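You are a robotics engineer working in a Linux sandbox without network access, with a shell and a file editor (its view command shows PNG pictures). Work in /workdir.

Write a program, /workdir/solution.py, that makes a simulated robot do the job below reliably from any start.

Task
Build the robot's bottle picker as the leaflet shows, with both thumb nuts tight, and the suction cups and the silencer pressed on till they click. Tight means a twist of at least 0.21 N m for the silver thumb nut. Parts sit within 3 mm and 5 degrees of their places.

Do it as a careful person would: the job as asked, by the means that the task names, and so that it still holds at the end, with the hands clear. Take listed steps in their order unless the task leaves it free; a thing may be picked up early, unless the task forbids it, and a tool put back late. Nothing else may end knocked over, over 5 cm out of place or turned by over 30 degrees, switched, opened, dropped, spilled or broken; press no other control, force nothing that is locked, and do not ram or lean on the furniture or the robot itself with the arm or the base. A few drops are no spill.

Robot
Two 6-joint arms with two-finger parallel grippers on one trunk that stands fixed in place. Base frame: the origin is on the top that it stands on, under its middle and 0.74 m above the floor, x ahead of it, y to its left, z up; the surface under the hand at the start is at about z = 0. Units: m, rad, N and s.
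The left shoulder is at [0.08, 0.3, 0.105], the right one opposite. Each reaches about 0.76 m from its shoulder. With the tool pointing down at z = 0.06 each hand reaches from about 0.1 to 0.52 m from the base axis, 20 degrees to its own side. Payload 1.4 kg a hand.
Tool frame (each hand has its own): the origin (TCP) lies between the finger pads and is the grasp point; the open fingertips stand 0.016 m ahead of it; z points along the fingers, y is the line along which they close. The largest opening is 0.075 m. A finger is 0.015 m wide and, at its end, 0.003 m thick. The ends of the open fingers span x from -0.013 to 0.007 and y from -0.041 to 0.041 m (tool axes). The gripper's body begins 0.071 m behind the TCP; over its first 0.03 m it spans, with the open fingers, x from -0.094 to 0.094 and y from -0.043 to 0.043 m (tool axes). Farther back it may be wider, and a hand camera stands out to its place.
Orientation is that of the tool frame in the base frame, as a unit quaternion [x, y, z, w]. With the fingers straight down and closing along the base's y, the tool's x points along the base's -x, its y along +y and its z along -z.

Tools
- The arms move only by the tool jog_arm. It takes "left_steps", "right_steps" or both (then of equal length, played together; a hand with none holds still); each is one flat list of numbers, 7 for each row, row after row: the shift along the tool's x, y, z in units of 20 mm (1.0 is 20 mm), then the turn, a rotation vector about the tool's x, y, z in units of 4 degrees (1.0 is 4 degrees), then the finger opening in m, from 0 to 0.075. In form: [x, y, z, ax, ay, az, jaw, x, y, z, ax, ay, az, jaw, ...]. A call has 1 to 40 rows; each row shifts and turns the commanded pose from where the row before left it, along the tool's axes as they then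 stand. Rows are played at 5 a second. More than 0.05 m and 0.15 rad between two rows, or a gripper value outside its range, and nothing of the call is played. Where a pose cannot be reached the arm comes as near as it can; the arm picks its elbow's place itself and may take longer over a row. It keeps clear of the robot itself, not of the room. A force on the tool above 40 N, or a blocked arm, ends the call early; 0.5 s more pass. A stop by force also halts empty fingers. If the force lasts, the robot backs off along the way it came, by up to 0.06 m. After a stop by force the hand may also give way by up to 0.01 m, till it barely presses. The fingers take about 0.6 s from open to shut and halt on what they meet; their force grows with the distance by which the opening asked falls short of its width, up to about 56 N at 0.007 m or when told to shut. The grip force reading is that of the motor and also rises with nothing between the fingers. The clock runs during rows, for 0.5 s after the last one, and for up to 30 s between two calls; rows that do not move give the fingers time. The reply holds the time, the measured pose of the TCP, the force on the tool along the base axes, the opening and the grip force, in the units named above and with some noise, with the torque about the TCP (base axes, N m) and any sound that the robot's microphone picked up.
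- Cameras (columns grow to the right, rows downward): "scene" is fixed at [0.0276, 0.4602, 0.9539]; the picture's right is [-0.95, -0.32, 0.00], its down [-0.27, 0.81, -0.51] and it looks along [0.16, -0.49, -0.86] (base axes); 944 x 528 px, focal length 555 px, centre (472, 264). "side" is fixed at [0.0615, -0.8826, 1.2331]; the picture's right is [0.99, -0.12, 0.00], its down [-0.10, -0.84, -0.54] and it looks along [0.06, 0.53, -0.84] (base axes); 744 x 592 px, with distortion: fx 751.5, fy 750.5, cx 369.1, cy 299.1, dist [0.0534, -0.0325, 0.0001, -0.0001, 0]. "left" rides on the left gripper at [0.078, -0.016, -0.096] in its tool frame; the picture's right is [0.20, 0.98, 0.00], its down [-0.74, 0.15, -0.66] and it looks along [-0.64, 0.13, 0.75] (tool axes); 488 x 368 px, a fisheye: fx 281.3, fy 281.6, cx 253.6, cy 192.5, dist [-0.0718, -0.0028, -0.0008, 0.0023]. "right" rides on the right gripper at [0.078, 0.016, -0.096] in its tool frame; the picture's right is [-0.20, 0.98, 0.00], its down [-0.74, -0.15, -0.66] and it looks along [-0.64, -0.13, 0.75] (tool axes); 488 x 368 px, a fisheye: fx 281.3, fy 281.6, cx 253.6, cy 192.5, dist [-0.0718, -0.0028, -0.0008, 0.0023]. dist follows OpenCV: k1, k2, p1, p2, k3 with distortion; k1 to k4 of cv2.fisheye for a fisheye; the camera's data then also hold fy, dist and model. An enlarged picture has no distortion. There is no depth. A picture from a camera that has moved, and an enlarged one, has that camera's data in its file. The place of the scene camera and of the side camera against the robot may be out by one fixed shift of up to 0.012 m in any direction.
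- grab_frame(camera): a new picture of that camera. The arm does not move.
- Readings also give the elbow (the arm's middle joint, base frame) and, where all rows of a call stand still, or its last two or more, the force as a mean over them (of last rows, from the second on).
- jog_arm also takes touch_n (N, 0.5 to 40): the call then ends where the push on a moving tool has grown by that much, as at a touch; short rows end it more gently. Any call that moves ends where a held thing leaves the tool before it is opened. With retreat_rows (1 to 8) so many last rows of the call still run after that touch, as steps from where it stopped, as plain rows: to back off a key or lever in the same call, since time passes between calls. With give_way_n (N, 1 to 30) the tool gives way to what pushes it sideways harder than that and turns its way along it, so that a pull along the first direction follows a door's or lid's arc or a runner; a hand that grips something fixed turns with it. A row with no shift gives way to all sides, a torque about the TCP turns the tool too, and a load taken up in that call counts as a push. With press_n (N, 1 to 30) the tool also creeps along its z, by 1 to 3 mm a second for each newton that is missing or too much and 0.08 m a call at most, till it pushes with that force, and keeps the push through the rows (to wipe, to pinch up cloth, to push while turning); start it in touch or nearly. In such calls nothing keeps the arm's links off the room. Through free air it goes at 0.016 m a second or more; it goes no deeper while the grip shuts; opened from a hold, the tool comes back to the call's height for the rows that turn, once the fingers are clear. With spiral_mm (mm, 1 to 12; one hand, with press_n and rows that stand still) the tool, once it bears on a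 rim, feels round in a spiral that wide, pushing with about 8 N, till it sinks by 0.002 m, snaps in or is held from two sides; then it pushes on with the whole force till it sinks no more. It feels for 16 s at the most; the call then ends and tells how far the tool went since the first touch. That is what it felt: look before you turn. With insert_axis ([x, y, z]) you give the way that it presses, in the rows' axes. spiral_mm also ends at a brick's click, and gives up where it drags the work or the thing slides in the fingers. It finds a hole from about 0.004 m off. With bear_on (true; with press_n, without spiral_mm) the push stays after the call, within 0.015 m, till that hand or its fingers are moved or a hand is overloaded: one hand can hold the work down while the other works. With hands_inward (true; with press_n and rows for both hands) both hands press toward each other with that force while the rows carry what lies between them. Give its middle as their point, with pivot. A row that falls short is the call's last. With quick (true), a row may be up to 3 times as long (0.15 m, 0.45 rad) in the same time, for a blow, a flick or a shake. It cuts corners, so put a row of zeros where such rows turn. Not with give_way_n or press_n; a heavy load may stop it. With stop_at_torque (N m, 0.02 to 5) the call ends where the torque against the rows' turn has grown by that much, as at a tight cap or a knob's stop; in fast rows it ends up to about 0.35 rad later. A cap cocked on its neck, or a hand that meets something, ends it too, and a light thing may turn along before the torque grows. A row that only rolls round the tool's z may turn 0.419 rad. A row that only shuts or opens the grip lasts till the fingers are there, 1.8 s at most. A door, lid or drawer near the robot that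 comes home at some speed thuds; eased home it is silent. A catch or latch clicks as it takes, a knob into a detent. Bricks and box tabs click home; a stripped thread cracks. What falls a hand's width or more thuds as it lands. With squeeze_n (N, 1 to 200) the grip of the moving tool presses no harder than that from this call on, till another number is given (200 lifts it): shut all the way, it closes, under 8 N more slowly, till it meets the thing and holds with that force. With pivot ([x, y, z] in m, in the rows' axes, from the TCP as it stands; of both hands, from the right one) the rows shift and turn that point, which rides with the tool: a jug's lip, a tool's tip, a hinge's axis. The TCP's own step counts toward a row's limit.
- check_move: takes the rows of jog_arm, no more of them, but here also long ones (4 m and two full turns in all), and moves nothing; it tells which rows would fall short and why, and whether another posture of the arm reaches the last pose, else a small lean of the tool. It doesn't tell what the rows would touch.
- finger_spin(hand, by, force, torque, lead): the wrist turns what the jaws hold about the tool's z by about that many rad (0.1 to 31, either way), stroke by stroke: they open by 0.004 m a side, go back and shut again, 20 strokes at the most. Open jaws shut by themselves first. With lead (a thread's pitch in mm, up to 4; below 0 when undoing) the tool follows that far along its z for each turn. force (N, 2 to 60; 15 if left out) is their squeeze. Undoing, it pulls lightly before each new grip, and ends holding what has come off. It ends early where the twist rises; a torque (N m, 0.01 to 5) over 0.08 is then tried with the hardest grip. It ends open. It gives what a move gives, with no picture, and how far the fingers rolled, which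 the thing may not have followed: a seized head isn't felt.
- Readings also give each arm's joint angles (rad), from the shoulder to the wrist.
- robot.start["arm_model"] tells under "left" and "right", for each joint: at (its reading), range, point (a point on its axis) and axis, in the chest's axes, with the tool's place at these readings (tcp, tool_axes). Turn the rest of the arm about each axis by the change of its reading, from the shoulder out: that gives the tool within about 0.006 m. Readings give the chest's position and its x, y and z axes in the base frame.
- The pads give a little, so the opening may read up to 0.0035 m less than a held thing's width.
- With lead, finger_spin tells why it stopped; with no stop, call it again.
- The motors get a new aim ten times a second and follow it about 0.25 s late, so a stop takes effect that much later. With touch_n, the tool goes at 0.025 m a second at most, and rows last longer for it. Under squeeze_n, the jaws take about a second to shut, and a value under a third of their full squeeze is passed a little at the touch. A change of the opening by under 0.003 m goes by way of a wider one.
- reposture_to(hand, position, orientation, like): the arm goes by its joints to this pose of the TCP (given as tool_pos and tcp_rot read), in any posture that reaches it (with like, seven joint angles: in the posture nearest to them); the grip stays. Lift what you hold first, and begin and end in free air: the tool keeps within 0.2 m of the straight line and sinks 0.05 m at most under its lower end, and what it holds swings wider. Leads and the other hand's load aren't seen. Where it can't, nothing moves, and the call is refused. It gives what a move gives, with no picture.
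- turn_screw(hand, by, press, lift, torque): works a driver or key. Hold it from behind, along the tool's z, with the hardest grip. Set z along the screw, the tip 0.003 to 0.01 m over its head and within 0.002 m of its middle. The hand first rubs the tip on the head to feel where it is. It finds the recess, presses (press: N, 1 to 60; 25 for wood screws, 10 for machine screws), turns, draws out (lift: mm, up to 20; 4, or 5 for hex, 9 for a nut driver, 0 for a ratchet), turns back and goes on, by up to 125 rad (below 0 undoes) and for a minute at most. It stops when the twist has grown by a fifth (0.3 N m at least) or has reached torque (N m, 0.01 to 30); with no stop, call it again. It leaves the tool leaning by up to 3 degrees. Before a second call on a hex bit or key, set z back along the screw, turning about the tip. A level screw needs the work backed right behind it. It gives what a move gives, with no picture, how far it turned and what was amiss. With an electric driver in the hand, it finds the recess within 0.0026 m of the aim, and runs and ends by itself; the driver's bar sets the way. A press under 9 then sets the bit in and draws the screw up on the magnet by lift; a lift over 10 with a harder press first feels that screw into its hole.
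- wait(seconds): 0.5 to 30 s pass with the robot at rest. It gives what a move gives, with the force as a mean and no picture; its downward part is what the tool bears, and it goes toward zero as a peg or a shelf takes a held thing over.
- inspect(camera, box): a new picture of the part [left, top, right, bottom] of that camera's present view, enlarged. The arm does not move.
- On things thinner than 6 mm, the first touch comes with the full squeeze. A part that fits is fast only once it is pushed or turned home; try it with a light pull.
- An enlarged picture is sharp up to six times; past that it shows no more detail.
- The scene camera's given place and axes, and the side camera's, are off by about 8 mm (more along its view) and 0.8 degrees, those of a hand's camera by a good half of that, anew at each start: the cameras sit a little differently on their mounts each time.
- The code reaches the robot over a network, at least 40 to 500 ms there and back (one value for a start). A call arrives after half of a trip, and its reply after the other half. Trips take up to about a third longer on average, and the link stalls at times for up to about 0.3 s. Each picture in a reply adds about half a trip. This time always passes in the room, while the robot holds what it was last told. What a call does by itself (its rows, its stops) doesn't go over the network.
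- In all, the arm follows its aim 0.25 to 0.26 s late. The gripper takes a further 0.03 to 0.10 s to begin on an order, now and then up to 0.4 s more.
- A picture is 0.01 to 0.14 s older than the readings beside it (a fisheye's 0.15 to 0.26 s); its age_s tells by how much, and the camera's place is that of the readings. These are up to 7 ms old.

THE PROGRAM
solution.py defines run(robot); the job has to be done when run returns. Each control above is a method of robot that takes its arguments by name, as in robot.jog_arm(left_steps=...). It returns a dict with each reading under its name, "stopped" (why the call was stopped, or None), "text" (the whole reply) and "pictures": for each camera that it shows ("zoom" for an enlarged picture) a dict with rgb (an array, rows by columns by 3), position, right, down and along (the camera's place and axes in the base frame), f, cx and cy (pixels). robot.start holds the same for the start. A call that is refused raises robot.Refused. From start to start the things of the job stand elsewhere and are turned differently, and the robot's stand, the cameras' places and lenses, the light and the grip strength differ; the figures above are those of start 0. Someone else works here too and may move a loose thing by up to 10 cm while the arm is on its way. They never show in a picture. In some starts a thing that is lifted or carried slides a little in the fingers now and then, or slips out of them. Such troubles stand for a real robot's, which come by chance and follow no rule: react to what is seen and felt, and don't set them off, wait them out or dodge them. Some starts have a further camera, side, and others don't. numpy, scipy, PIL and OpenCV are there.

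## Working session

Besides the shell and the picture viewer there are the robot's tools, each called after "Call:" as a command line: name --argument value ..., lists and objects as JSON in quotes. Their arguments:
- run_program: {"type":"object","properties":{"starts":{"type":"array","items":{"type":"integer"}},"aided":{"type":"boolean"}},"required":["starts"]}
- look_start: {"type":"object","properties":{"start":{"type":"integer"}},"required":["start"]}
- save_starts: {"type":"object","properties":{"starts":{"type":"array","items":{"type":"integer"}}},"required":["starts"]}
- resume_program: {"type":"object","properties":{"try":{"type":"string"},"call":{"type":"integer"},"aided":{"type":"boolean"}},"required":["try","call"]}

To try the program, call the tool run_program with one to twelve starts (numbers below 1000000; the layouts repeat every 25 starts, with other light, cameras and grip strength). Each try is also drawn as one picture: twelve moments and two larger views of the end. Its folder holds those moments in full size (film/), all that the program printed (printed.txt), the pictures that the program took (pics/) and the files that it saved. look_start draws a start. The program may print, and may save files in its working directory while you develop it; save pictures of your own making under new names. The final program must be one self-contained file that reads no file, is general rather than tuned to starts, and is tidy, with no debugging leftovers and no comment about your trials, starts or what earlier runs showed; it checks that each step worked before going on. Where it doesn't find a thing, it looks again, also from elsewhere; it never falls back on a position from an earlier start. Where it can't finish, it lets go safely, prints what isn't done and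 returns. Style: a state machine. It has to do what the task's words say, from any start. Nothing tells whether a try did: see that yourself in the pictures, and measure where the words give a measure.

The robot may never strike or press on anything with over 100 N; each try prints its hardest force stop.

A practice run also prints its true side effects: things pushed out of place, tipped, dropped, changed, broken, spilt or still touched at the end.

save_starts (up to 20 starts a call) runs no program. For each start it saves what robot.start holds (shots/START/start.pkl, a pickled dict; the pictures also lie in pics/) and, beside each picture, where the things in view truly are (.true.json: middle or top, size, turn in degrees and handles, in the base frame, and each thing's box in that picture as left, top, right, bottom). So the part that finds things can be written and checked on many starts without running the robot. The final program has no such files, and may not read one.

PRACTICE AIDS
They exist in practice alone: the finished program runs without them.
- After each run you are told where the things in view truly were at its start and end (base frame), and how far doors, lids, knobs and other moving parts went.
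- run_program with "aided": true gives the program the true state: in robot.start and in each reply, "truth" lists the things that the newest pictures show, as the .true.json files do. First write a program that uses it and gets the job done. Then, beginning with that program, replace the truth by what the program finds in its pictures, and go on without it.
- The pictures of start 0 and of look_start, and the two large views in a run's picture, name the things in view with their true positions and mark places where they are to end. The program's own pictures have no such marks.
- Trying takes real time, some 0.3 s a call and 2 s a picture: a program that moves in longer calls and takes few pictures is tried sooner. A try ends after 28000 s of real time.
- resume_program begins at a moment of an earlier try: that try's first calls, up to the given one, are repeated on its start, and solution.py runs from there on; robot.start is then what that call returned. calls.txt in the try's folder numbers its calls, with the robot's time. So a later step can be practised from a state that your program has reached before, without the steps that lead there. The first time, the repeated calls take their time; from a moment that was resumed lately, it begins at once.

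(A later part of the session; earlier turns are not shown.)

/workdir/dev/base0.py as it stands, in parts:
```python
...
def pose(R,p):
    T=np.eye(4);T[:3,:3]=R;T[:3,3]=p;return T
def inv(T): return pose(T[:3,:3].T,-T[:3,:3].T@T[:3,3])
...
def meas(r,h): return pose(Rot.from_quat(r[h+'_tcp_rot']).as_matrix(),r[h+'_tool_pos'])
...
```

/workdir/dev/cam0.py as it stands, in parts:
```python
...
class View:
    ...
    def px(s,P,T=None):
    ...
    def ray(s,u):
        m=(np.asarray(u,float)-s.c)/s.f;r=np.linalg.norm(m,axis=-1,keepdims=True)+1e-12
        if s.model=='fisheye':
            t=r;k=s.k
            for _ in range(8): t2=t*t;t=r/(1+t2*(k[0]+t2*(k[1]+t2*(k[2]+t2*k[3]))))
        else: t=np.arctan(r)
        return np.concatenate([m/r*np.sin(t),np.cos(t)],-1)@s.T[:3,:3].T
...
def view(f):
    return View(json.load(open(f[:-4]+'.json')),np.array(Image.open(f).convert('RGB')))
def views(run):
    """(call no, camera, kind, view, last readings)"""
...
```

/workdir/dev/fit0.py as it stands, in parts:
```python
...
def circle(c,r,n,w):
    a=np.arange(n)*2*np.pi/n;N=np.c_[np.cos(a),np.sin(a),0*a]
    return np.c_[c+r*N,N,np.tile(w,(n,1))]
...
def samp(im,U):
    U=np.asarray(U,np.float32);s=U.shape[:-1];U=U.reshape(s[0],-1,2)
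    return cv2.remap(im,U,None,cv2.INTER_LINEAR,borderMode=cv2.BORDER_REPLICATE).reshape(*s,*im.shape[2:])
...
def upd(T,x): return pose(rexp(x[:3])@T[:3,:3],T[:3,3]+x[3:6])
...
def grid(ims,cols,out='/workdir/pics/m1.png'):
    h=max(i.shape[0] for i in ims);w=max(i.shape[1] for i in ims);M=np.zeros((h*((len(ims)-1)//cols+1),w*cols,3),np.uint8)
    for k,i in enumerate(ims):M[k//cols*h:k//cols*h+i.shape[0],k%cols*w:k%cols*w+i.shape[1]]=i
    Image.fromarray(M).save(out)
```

View /workdir/pics/m1.png

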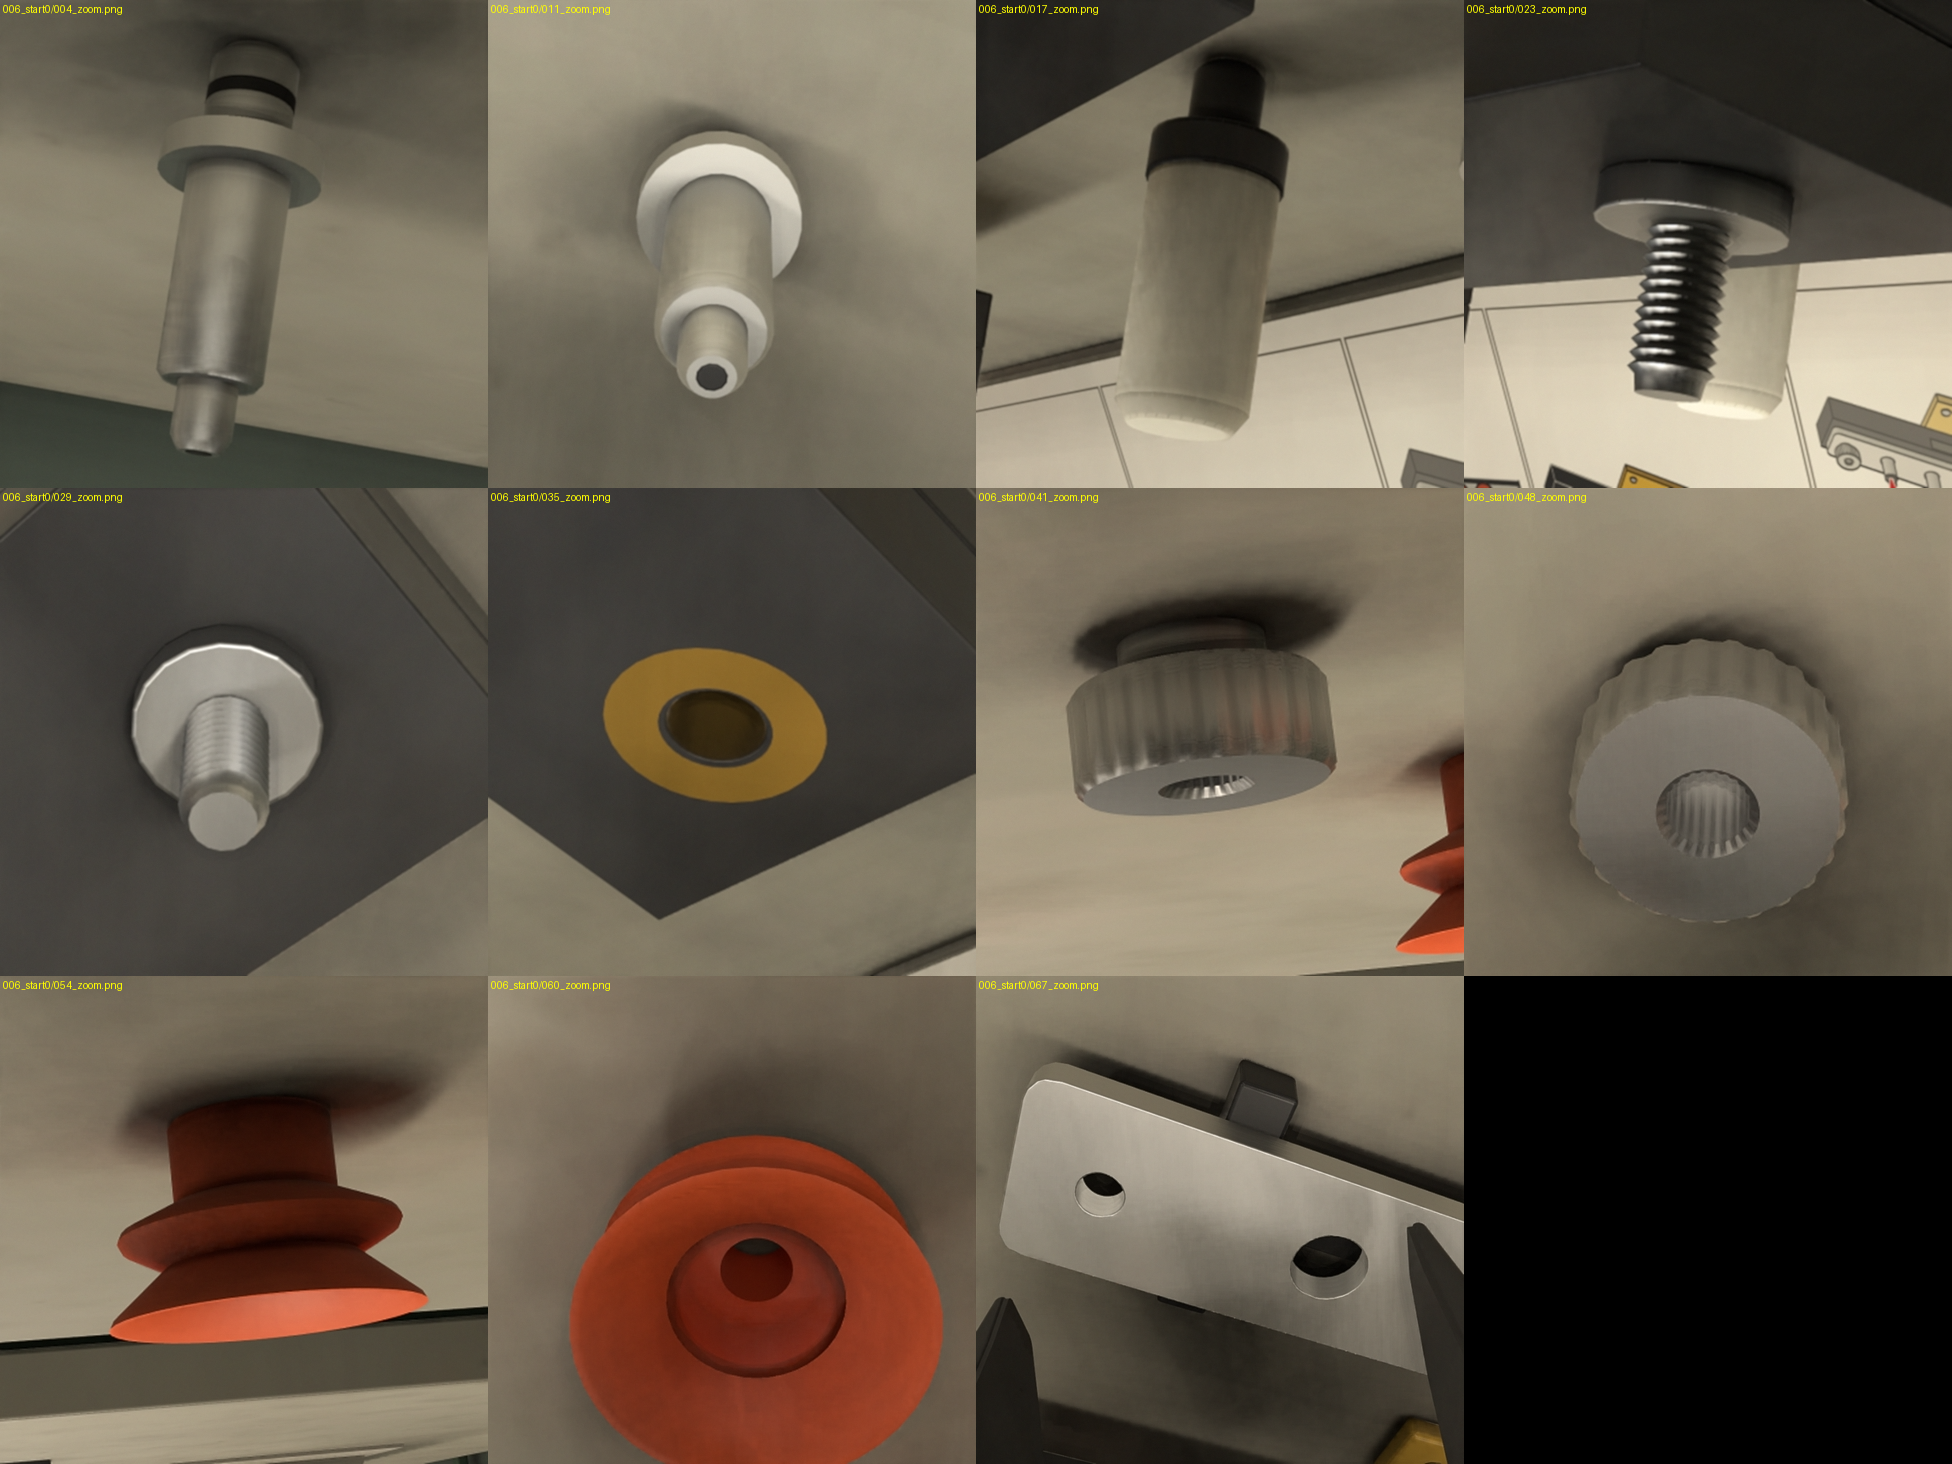

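View /workdir/pics/m2.png

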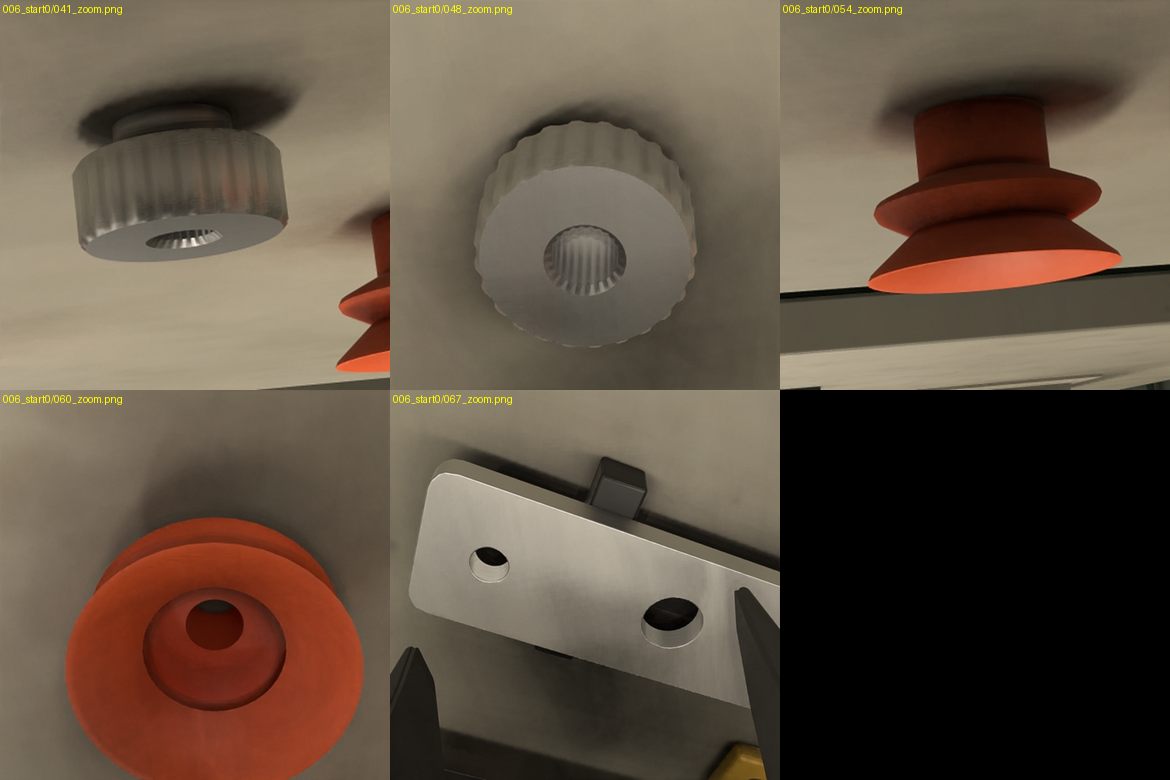

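```bash
cd /workdir/dev; cat > lathe0.py <<'EOF'
from fit0 import *
class Lathe:
    def __init__(s,outer,inner=(),rings=()):
        s.o=np.array(outer,float)*1e-3;s.i=np.array(inner,float).reshape(-1,2)*1e-3;s.r=np.array(rings,float).reshape(-1,2)*1e-3
    def pts(s,c):
        P=[];T=[];a=np.arange(48)*2*np.pi/48
        for r,z in s.r:
            P.append(np.c_[r*np.cos(a),r*np.sin(a),z+0*a]);T.append(np.c_[-np.sin(a),np.cos(a),0*a])
        for (r0,z0),(r1,z1) in zip(s.o,s.o[1:]):
            k=(r0+(r1-r0)/max(z1-z0,1e-9)*(c[2]-z0))/np.hypot(*c[:2]);t=np.linspace(.15,.85,8)[:,None]
            for sg in(-1,1):
                th=np.arctan2(c[1],c[0])+sg*np.arccos(np.clip(k,-1,1));e=np.array([np.cos(th),np.sin(th),0]);A=r0*e+[0,0,z0];B=r1*e+[0,0,z1]
                P.append(A+(B-A)*t+(abs(k)>.95)*np.array([0,0,9.]));T.append(np.tile((B-A)/np.linalg.norm(B-A),(8,1)))
        return np.vstack(P),np.vstack(T)
    def seen(s,P,c):
        d=c-P;d/=np.linalg.norm(d,axis=1,keepdims=True);Q=P[:,None]+d[:,None]*np.geomspace(4e-4,.06,40)[:,None];r=np.hypot(Q[...,0],Q[...,1]);z=Q[...,2]
        ins=r<np.interp(z,s.o[:,1],s.o[:,0],left=0,right=0)-1e-4
        if len(s.i):ins&=r>np.interp(z,s.i[:,1],s.i[:,0])+1e-4
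        return ~ins.any(1)&(P[:,2]<1)
def ap(T,P):return P@T[:3,:3].T+T[:3,3]
def meas_l(v,S,T,R):
    c=ap(inv(T),v.T[:3,3]);P,t=S.pts(c);ok=np.flatnonzero(S.seen(P,c));u=v.px(ap(T,P[ok]));t=v.px(ap(T,P[ok]+1e-5*t[ok]))-u;t/=np.linalg.norm(t,axis=1,keepdims=True);n=t[:,::-1]*[1,-1]
    s=np.arange(-R-1,R+1.01,.5);U=u[:,None]+s[None,:,None]*n[:,None];im=v.rgb.astype(np.float32)
    I=sum(samp(im,U+t[:,None]*k) for k in(-2,-1,0,1,2))/5;D=np.linalg.norm(I[:,:-4]-I[:,4:],axis=-1);s=s[2:-2]
    k=np.argmax(np.sqrt(D)*np.exp(-.5*(s/R)**2),1).clip(1,len(s)-2);i=np.arange(len(k));a,b,c=D[i,k-1],D[i,k],D[i,k+1]
    off=s[k]+.25*np.clip((a-c)/np.minimum(a-2*b+c,-1e-6),-2,2);good=(b>6)&(u>3).all(1)&(u<np.array(im.shape[1::-1])-4).all(1)
    return ok[good],(u+off[:,None]*n)[good],n[good]
EOF
cat > a6.py <<'EOF'
from lathe0 import *
def stem(g):return Lathe([(g[0]-.8,0),(g[0],1),(g[0],g[1]),(11,g[1]),(11,g[2]),(g[3],g[2]),(g[3],g[4]),(g[5],g[6]),(g[7],g[6]),(g[7],g[8]),(g[9],g[13])],(),[(g[0]-.8,0),(g[0],g[11]),(g[0],g[12]),(11,g[1]),(11,g[2]),(g[3],g[2]),(g[5],g[6]),(g[7],g[6]),(g[9],g[13]),(g[10],g[13])])
def sil(g):return Lathe([(g[0]-.8,0),(g[0],1),(g[0],g[1]),(g[6],g[1]),(g[6],g[2]),(g[3],g[2]),(g[3],g[4]),(g[5],51)],(),[(g[0]-.8,0),(g[6],g[1]),(g[3],g[2]),(g[5],51)])
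def nut(g):return Lathe([(g[0],0),(g[0],g[1]),(13.8,g[1]),(13.8,g[2]),(g[3],16)],(),[(g[0],0),(13.8,g[1]),(g[3],16),(g[4],16)])
def cup(g):return Lathe([(g[0],0),(g[0],g[1]),(g[2],g[3]),(g[4],g[5]),(19,g[10])],[(g[8],0),(g[8],g[9]),(14,14),(g[6],g[7]),(19,g[10])],[(g[0],0),(g[2],g[3]),(19,g[10]),(g[6],g[7]),(g[8],g[9])])
def stud(g):return Lathe([(10,0),(10,g[0]),(g[1],g[0]),(g[1],g[2]),(g[3],g[4])],(),[(10,0),(10,g[0]),(g[3],g[4])])
R6='../runs/006_start0/pics/%03d_zoom.png';R2='../runs/003_start2/pics/%03d_zoom.png';R3='../runs/003_start3/pics/%03d_zoom.png'
def m(x,y):return(222+x/.9,30+y/.9)
J=[(stem,[5.8,12,16,7,44,6,45.5,4,53,2.7,1.7,5.5,7.5,54.5],[(R6%4,[.43,.313,0],54.5,(199,451)),(R6%11,[.43,.313,0],54.5,(223,377)),(R2%2,[.092,-.157,0],54.5,m(251,122))]),
(sil,[4.8,11,17,8.3,48.5,6.7,9],[(R6%17,[.416,.051,0],51,(203,430)),(R2%5,[.18,-.019,0],51,m(249,131))]),
(nut,[8,5,15,13,5],[(R6%41,[.29,-.386,0],16,(230,298)),(R6%48,[.29,-.386,0],16,(243,325)),(R2%4,[.175,-.099,0],16,m(242,180)),(R3%5,[.008,.1,0],16,m(214,258))]),
(cup,[10,10,17,14.5,12,19,10,20,4,9,27],[(R6%54,[.243,-.549,0],27,(269,339)),(R6%60,[.243,-.549,0],27,(269,335)),(R2%3,[.158,-.164,0],27,m(243,166)),(R3%4,[.005,-.43,0],27,m(240,245))]),
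(stud,[4,3.9,19,3.3,21.5],[(R6%23,[.335,.125,.045],21.5,(203,394)),(R6%29,[.335,.125,.045],21.5,(223,332)),(R2%6,[.335,.025,.045],21.5,m(165,183))])]
ims=[]
for fn,g0,L in J:
    g0=np.array(g0,float);g=g0.copy();V=[]
    for f,p,z,u in L:
        v=view(f);top=np.array(p)+[0,0,z*1e-3];v.O=pose(np.eye(3),v.T[:3,3]+v.ray(u)*np.linalg.norm(top-v.T[:3,3])-[0,0,z*1e-3]);V.append(v)
    x=np.zeros((len(V),6))
    for R,sg in((10,.05),(8,.1),(6,.2),(5,.5),(4,1),(3,1),(3,1),(2,2),(2,2)):
        ob=[meas_l(v,fn(g),upd(v.O,xx),R) for v,xx in zip(V,x)]
        def res(z):
            S=fn(z[:len(g)]);r=[(z[:len(g)]-g0)/sg*.5]
            for v,xx,(i,u,n) in zip(V,z[len(g):].reshape(-1,6),ob):
                T=upd(v.O,xx);P=S.pts(ap(inv(T),v.T[:3,3]))[0][i];P[:,2]%=9;r+=[((v.px(ap(T,P))-u)*n).sum(1),xx/[.02,.02,.001,.01,.01,.01]]
            return np.concatenate(r)
        o=least_squares(res,np.r_[g,x.ravel()],loss='cauchy',f_scale=R/4,x_scale=np.r_[g*0+1,x.ravel()*0+.002],max_nfev=15);g=o.x[:len(g)];x=o.x[len(g):].reshape(-1,6)
    print(fn.__name__,g.round(2),np.median(abs(o.fun)))
    for v,xx in list(zip(V,x))[:2]:
        T=upd(v.O,xx);S=fn(g);c=ap(inv(T),v.T[:3,3]);P=S.pts(c)[0];im=v.rgb.copy();U=v.px(ap(T,P[S.seen(P,c)]))
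        for p in U:cv2.circle(im,tuple((p*16).astype(int)),14,(0,255,0),-1,cv2.LINE_AA,4)
        x0=max(0,int(U[:,0].mean()-170));ims.append(im[:488,x0:x0+340])
grid(ims,5)
EOF
time python3 a6.py
```

```text
stem [ 6.09 12.92 16.99  7.   44.18  6.22 45.21  4.   52.79  1.74  1.74  6.92  6.92 54.27] 0.16064377720768253
sil [ 4.96 10.66 16.73  9.04 48.03  7.28  9.48] 0.23115227380914088
nut [ 7.97  4.43 15.34 13.37  5.2 ] 0.41874022023206625
cup [ 9.45 11.13 17.56 14.99 11.15 18.63  9.48 18.01  2.61  7.14 24.99] 0.28491576962319753
stud [ 4.57  4.19 18.42  3.38 22.37] 0.2742309251639289
real	0m21.324s
user	0m39.482s
sys	0m0.085s
```

View /workdir/pics/m1.png

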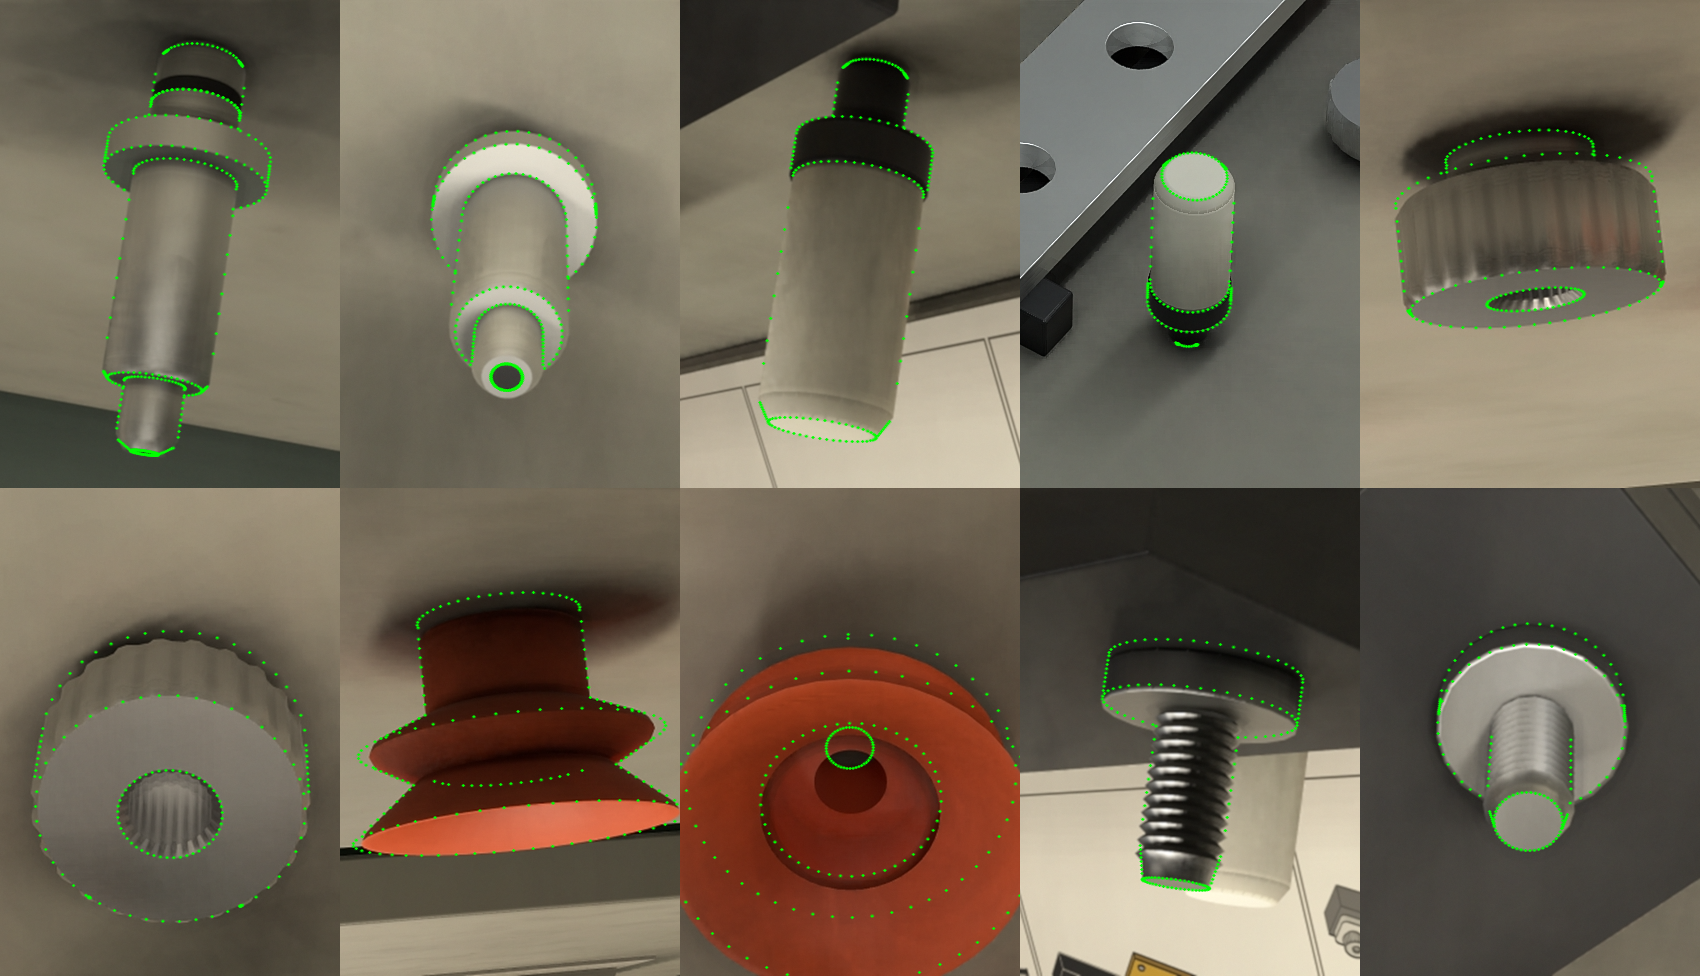

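```bash
cd /workdir/dev; python3 - <<'EOF'
s=open('a6.py').read()
s=s.replace('[5.8,12,16,7,44,6,45.5,4,53,2.7,1.7,5.5,7.5,54.5]','[6,13,17,7,44.2,6.2,45.3,4,52.5,2.8,1.75,4.9,6.9,54.4]').replace('[10,10,17,14.5,12,19,10,20,4,9,27]','[10,11.5,17,15.5,12.3,19,9.5,19,4,11.5,26]').replace('[4,3.9,19,3.3,21.5]','[4,4,18,3.3,21.5]').replace('[8,5,15,13,5]','[8,5.5,15.3,13.3,5.2]').replace(',27,(',',26,(').replace(',27,m',',26,m')
s=s.replace("for R,sg in((10,.05),(8,.1),(6,.2),(5,.5),(4,1),(3,1),(3,1),(2,2),(2,2)):","""for k,v in enumerate(V):
        L_=cv2.GaussianBlur(v.rgb.astype(np.float32).mean(-1) if fn!=cup else v.rgb[...,0].astype(np.float32)-.7*v.rgb[...,1],(0,0),1.5);G=cv2.Sobel(L_,-1,1,0)+1j*cv2.Sobel(L_,-1,0,1);F=G*G/(abs(G)**2+100);F=np.dstack([F.real,F.imag]).astype(np.float32);best=(-9,)
        for sc in np.arange(.88,1.12,.01):
            T=v.O.copy();top=T[:3,3]+[0,0,L[k][2]*1e-3];T[:3,3]+=(top-v.T[:3,3])*(sc-1);S=fn(g);c=ap(inv(T),v.T[:3,3]);P,t=S.pts(c);ok=S.seen(P,c);u=v.px(ap(T,P[ok]));t=v.px(ap(T,P[ok]+1e-5*t[ok]))-u;an=2*np.arctan2(t[:,1],t[:,0])
            sh=np.stack(np.meshgrid(np.arange(-14,15),np.arange(-14,15)),-1).reshape(-1,2);q=-(samp(F,u[:,None]+sh)*np.c_[np.cos(an),np.sin(an)][:,None]).sum(-1).mean(0)
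            if q.max()>best[0]:best=(q.max(),pose(np.eye(3),T[:3,3]+v.T[:3,:2]@sh[q.argmax()]/v.f[0]*((top-v.T[:3,3])@v.T[:3,2])*sc))
        v.O=best[1]
    for R,sg in((5,.2),(4,.5),(4,1),(3,1),(3,1),(2,2),(2,2)):""")
s=s.replace('grid(ims,5)','grid([ims[i] for i in (0,5,6,7,9)],5)')
open('a6.py','w').write(s)
EOF
python3 a6.py
```

```text
stem [ 6.05 12.93 17.    7.   44.2   6.21 45.22  4.   52.28  2.79  1.74  4.95  6.92 54.3 ] 0.12786536728690256
sil [ 4.96 10.66 17.23  9.05 48.03  7.27  9.48] 0.17667305149439505
nut [ 8.03  5.21 15.4  13.33  5.2 ] 0.2222080103459744
cup [ 9.92 11.37 17.23 15.83 12.15 19.57  9.49 19.34  3.96 12.53 26.21] 0.1295031688376728
stud [ 4.34  4.23 16.75  3.38 21.61] 0.2955102225852848
```

View /workdir/pics/m1.png

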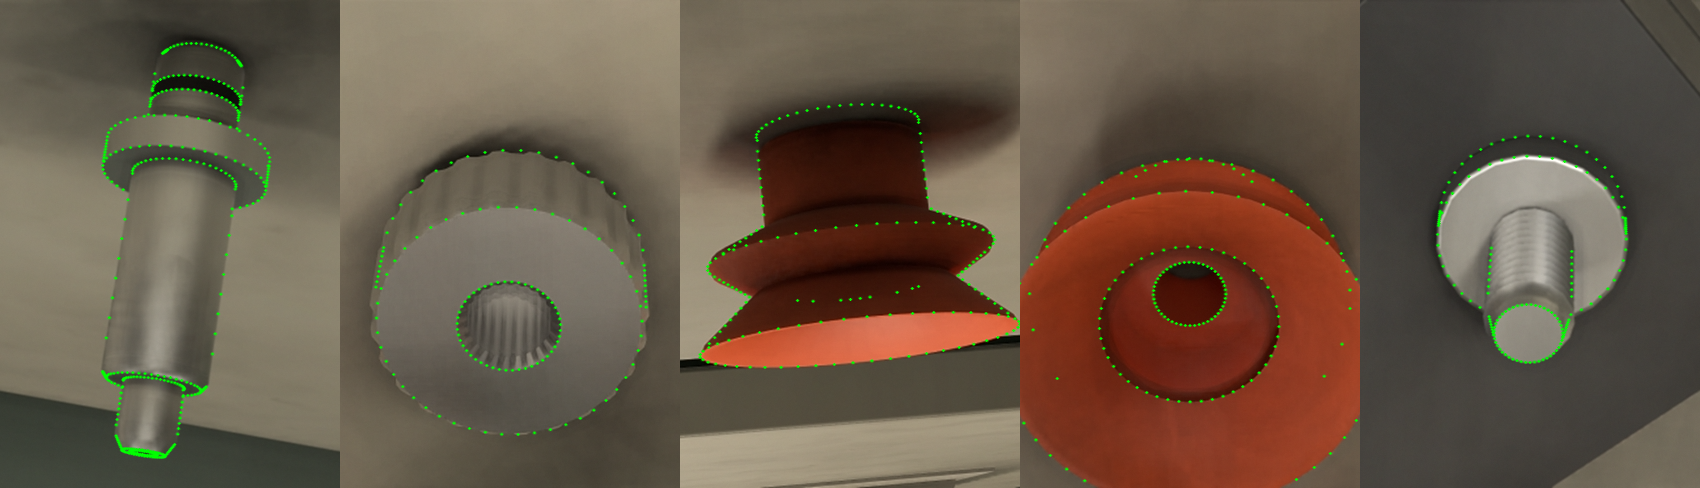

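```bash
cd /workdir/dev; python3 - <<'EOF'
from lathe0 import *
V=views('005_start0');ims=[]
def gridded(im,k):
    im=cv2.resize((255*(im/255.)**.55).astype(np.uint8),None,fx=k,fy=k,interpolation=cv2.INTER_CUBIC)
    return im
W=[v for v in V if v.cam=='left']
ims=[gridded(W[0].rgb,2)[200:],gridded(W[4].rgb,2)[200:],gridded(views('006_start0')[-1].rgb,2)[200:],gridded(np.array(Image.open('../runs/002_start0/pics/001_zoom.png').convert('RGB'))[:178,620:],3)]
grid(ims,2)
EOF
```

```text
(no output)
```

View /workdir/pics/m1.png

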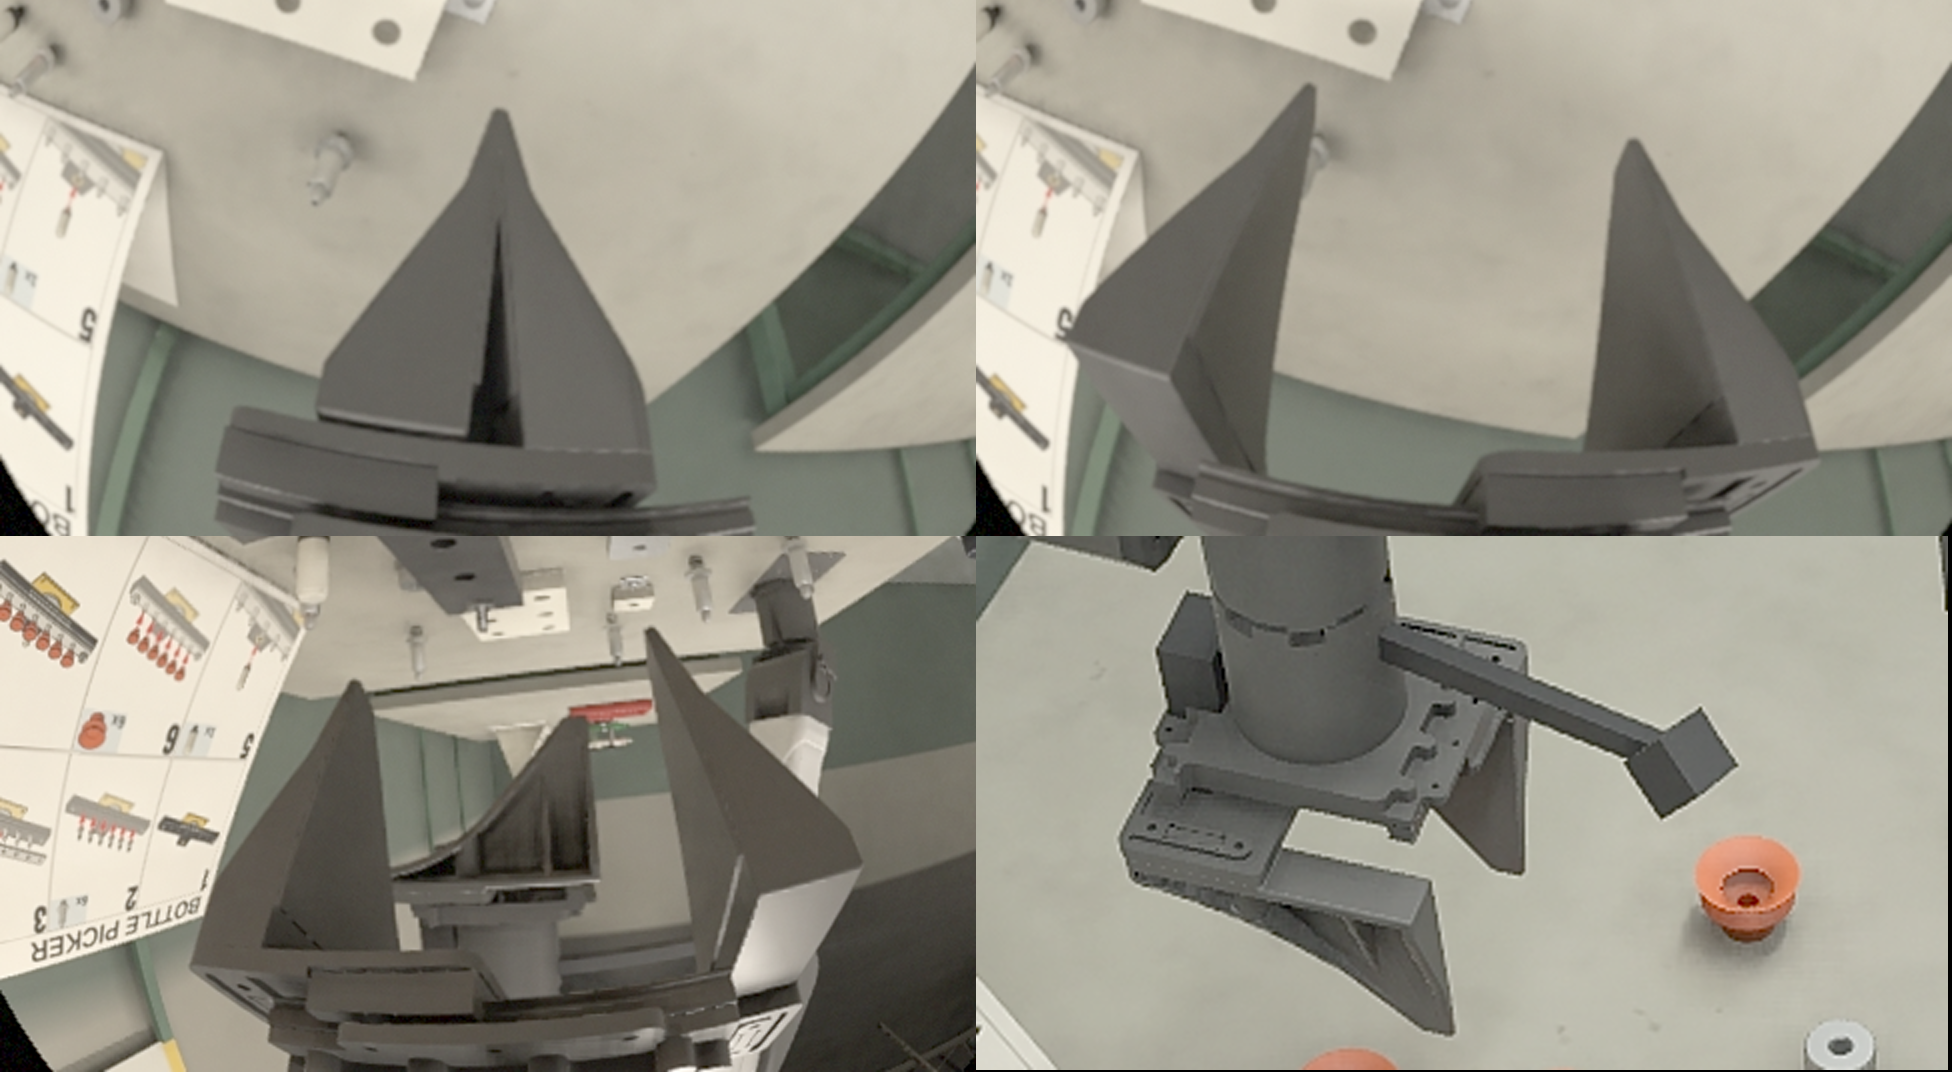

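```bash
cd /workdir/dev; cat > a7.py <<'EOF'
from lathe0 import *
MN={('005_start0','left'):[4,4,-1,-4.2,3.4,4.5],('005_start0','right'):[6,-5,-1,4.5,3,-8],('005_start6','left'):[-4,11,-1,0,3,-4],('005_start6','right'):[-2,4,0,-1,0,-5],('005_start11','left'):[-4,-5,0,3.2,-1.7,-2],('005_start11','right'):[8,-4,0,-7,-1.3,7]}
C=[]
for (run,h),m in MN.items():
    W=[v for v in views(run) if v.cam==h];X=np.mean([inv(meas(v.read,h))@v.T0 for v in W],0);X[:3,:3]=Rot.from_matrix(X[:3,:3]).as_matrix();print(X[:3,3])
    for v in W[:6]:v.T=v.X=upd(X,np.array(m)*1e-3);v.w=v.read[h+'_width']
    C.append(W[:6])
W=C[0];print([v.w for v in W])
def q(x,y):return np.array([x/2-.25,(y+200)/2-.25])
g0=[]
for n,ob in dict(tip=[(0,-1,q(492,110)),(0,1,q(508,111)),(4,-1,q(331,85)),(4,1,q(664,142))],knee=[(0,-1,q(468,180)),(0,1,q(532,190)),(4,-1,q(274,150)),(4,1,q(709,222))],sh=[(0,-1,q(325,365)),(0,1,q(638,375)),(4,-1,q(109,300)),(4,1,q(822,375))],E=[(4,1,q(640,172)),(4,-1,q(339,118)),(3,1,(284,210)),(3,-1,(172,190))],base=[(0,-1,q(318,412)),(0,1,q(651,452)),(4,-1,q(93,342)),(4,1,q(838,438))]).items():
    o=least_squares(lambda p:np.concatenate([W[k].px([p[0],s*(p[1]+W[k].w/2),p[2]])-u for k,s,u in ob]),[0,0,0]);print(n,o.x*1e3,abs(o.fun).max());g0.append(o.x)
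g0=np.r_[g0[0],g0[1],g0[2],g0[3][[0,2]],-.03,-.022]
def fing(g,w):
    A=g[:3];B=g[3:6];Cc=g[6:9];E=np.array([g[9],0,g[10]]);F=np.array([g[11],0,g[12]]);A0=A*[1,0,1];P=[];T=[]
    for a,b,n in[(A0,A,3),(A,B,14),(B,Cc,20)]+([(E,A0,6),(F,E,16)] if w>.05 else []):
        t=np.linspace(.15,.85,n)[:,None]
        for s in(-1,1):P.append((a+(b-a)*t+[0,w/2,0])*[1,s,1]);T.append(np.tile((b-a)*[s,1,s],(n,1)))
    return np.vstack(P),np.vstack(T)
def me(v,g,R):
    P,t=fing(g,v.w);u=v.px(P);t=v.px(P+1e-3*t)-u;t/=np.linalg.norm(t,axis=1,keepdims=True);n=t[:,::-1]*[1,-1]
    s=np.arange(-R-1,R+1.01,.5);U=u[:,None]+s[None,:,None]*n[:,None];I=samp(v.rgb.astype(np.float32).mean(-1),U);D=I[:,4:]-I[:,:-4];s=s[2:-2]
    k=np.argmax(D,1).clip(1,len(s)-2);i=np.arange(len(k));a,b,c=D[i,k-1],D[i,k],D[i,k+1];off=s[k]+.25*np.clip((a-c)/np.minimum(a-2*b+c,-1e-6),-2,2);good=(b>12)&(u>3).all(1)&(u<np.array(v.rgb.shape[1::-1])-4).all(1)
    return i[good],(u+off[:,None]*n)[good],n[good]
g=g0.copy();x=np.zeros((6,6))
for R in(10,6,3,2):
    ob=[[me(v,g,R) for v in W] for W in C]
    def res(z):
        r=[(z[:13]-g0)/.02]
        for W,xx,O in zip(C,z[13:].reshape(-1,6),ob):
            r.append(xx/[.001,.001,.004,.0005,.0005,.002]*.25)
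            for v,(i,u,n) in zip(W,O):v.T=upd(v.X,xx);r.append(((v.px(fing(z,v.w)[0][i])-u)*n).sum(1))
        return np.concatenate(r)
    o=least_squares(res,np.r_[g,x.ravel()],loss='soft_l1',f_scale=R/4,x_scale=.002);g=o.x[:13];x=o.x[13:].reshape(-1,6)
print((g*1e3).round(2),np.median(abs(o.fun)));print((x*1e3).round(1))
EOF
python3 a7.py
```

```text
[ 0.078  -0.0165 -0.0959]
[ 0.0782  0.0152 -0.0962]
[ 0.0781 -0.0161 -0.0961]
[ 0.0776  0.0165 -0.0962]
[ 0.0785 -0.016  -0.0958]
[ 0.078   0.0171 -0.0962]
[0.0001, 0.0001, 0.0302, 0.0302, 0.0745, 0.0745]
tip [ 5.5164  2.0336 14.5037] 2.0303830075367557
knee [  6.6521   6.3062 -12.5528] 2.1149059090826654
sh [  4.0373  24.0135 -51.1508] 6.487531469972964
E [-4.2048 -0.213  15.004 ] 1.2054147836918219
base [  4.609   23.7692 -61.9276] 4.000541772601366
[  6.25   2.17  11.99   8.02   6.15 -16.35   8.65  15.15 -38.28  -5.83  14.21 -29.6  -16.73] 0.4727420682305462
[[ 10.2  -2.1  11.3   0.6   2.5  -2.4]
 [-19.1   0.8  -1.    0.1  -1.7   0.5]
 [ 13.6  -2.1   2.9  -0.6   1.3  -0.2]
 [-12.7  -0.8  -6.8  -0.2  -3.5   2.6]
 [ 13.8   2.   13.5  -0.3   2.6  -2. ]
 [-18.4   2.   -2.5   0.4  -2.7   0.6]]
```

```bash
cd /workdir/dev; python3 - <<'EOF'
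s=open('a7.py').read()
s=s.replace("+([(E,A0,6),(F,E,16)] if w>.05 else [])","").replace("(B,Cc,20)","(B,(B+Cc)/2,14)").replace("print(X[:3,3])","")
s+='''
ims=[]
for v in (C[0][1],C[0][5],C[5][3],C[5][5]):
    im=v.rgb.copy()
    for p in v.px(fing(g,v.w)[0]):cv2.circle(im,tuple((p*16).astype(int)),14,(0,255,0),-1,cv2.LINE_AA,4)
    ims.append(im[100:420])
grid(ims,4)
'''
open('a7.py','w').write(s)
EOF
python3 a7.py | tail -7
```

```text
[  7.46   1.73  10.24   7.66   6.5  -16.43   6.64   8.08 -19.51  -4.2   15.   -30.   -22.  ] 0.3771110196947009
[[ 2.4 -1.5  8.8  0.6  1.7 -2.5]
 [-5.7  2.   5.1 -0.2  0.   0.8]
 [ 4.  -1.5  1.3 -0.6  0.4 -0.2]
 [-2.2 -1.  -1.7 -0.2 -2.2  2.7]
 [ 3.2  0.3  7.7 -0.2  1.2 -1.7]
 [-6.   2.3  1.9  0.5 -1.4  0.5]]
```

View /workdir/pics/m1.png

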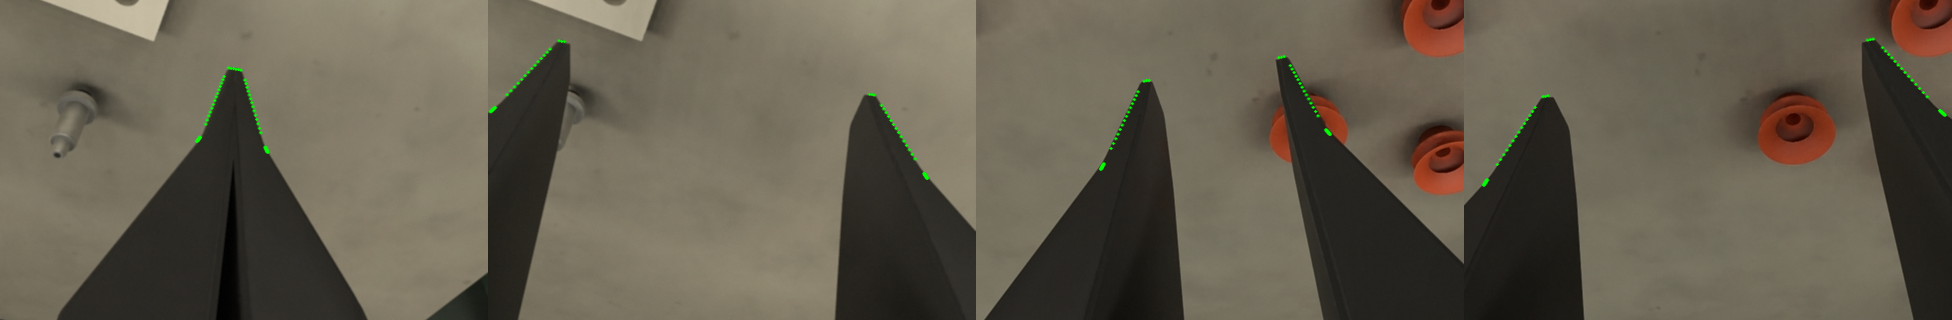

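```bash
cd /workdir/dev; python3 - <<'EOF'
s=open('a7.py').read()
s=s.replace("g=g0.copy();x=","C=[W[1::2] for W in C];g=g0.copy();x=").split("ims=[]")[0]
s=s.replace("r=[(z[:13]-g0)/.02]","r=[(z[:13]-g0)/.02,[(z[8]+.051)/1e-5,(z[5]+.0135)/1e-5]]").replace("for R in(10,6,3,2)","for R in(10,6,3,2,2,2)")
s+='''
for W,O in list(zip(C,ob))[:4]:
    for v,(i,u,n) in zip(W,O):
        r=np.full(62,np.nan);r[i]=((v.px(fing(g,v.w)[0][i])-u)*n).sum(1);print(v.w,np.array([np.nanmean(p) for p in np.split(r,[3,6,13,20,27,34,41,48,55])]).round(2))
'''
open('a7b.py','w').write(s)
EOF
python3 a7b.py 2>/dev/null| tail -19
```

```text
[  7.37   1.8   13.53   7.81   6.38 -13.5   10.21  20.76 -51.    -4.2   15.   -30.   -22.  ] 0.5399125494714225
[[  6.6   0.2   6.8   0.4   1.9   0.5]
 [ -9.4  -0.3   3.3   0.2  -0.5   3.9]
 [  8.5  -1.1  -0.6  -0.7   0.6   3. ]
 [ -5.   -0.1  -2.7  -0.2  -2.5   5.7]
 [  6.1  -0.5   8.3   0.    1.5   1.3]
 [-11.4   7.4   0.6   0.   -2.    3.3]]
0.0001 [ 0.02 -0.05  0.3   0.35  0.78  0.5   0.61  0.56  0.25  0.4 ]
0.0302 [ 0.33 -0.23 -1.72 -1.88 -1.44 -1.72 -1.14 -0.85 -1.65 -1.25]
0.0745 [ 0.27 -0.59  0.53  0.86  0.13  0.22   nan   nan  0.35  1.11]
0.0 [ 0.18  0.45  0.21  0.02  0.28  0.18  0.05  0.25  0.32 -0.01]
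0.03 [ 0.68  0.38 -1.79 -1.97 -2.03 -2.01 -1.67 -1.25 -1.89 -1.96]
0.0746 [0.45 0.1  0.1  0.11 0.22 0.07 0.5  1.24 0.18 1.01]
0.0 [-0.48 -0.14  0.24  0.27  0.66  0.32  0.59  0.58  0.22  0.32]
0.0298 [ 0.5   0.16 -2.   -1.99 -1.99 -2.   -1.97 -1.77 -2.   -1.85]
0.0748 [ 0.17 -0.52  0.35  0.7   0.07  0.17  1.24   nan  0.32  1.19]
0.0 [-0.12  0.28  0.32  0.17  0.37  0.32  0.22  0.49  0.63  0.35]
0.0299 [ 0.3   0.13 -1.98 -1.99 -2.   -2.01 -1.96 -1.6  -2.05 -2.06]
0.0749 [-0.08 -0.22  0.03  0.16  0.22  0.37  0.59  1.29  0.89   nan]
```

```bash
cd /workdir/dev; sed -i 's/    A=g\[:3\];B=/    w=w+(g[11]+.03)*(w<.01);A=g[:3];B=/' a7b.py; python3 a7b.py 2>/dev/null| tail -19
```

```text
[  5.44   2.82  14.02   5.69   7.62 -13.5    6.03  23.17 -51.    -4.2   15.   -32.19 -22.  ] 0.12762498382275972
[[ 0.  -1.8  8.4  0.7  1.1 -1.7]
 [-4.8  1.3  6.  -0.   0.7  1.4]
 [ 2.4 -1.6 -0.4 -0.7 -0.3  0.6]
 [-0.7  0.3 -1.4 -0.4 -1.6  3.3]
 [ 1.3  0.6  6.5 -0.1  0.4 -1. ]
 [-4.6  0.6  1.8  0.6 -0.9  1.5]]
0.0001 [-0.44 -0.64  0.07 -0.04  0.11  0.11 -0.01 -0.15 -0.04 -0.03]
0.0302 [0.09 0.11 0.51 0.41 0.25 0.27 0.13 0.08 0.1  0.16]
0.0745 [-0.3   0.3  -0.16 -0.23 -0.16 -0.01   nan   nan -0.21 -0.13]
0.0 [-0.15  0.02 -0.12 -0.1  -0.25 -0.31 -0.03 -0.02  0.05 -0.08]
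0.03 [ 0.5   0.34 -0.04  0.04  0.05  0.04 -0.04  0.04  0.13  0.08]
0.0746 [ 0.65  0.19 -0.1   0.02  0.1   0.02 -0.06  0.06 -0.05 -0.11]
0.0 [-0.7  -0.88  0.07 -0.02  0.18  0.13  0.24  0.21  0.18  0.14]
0.0298 [ 0.37  0.41 -0.28 -0.34 -0.33 -0.25 -0.2  -0.2  -0.33 -0.24]
0.0748 [ 0.16  0.44  0.21  0.28 -0.01  0.15  0.06   nan  0.08  0.18]
0.0 [-0.35 -0.21 -0.01  0.04 -0.03 -0.1   0.11  0.16  0.26  0.18]
0.0299 [ 0.52  0.21  0.03 -0.23 -0.21 -0.23 -0.29 -0.18 -0.1  -0.18]
0.0749 [ 0.53  0.19 -0.06  0.13  0.23  0.18  0.06  0.15 -0.     nan]
```

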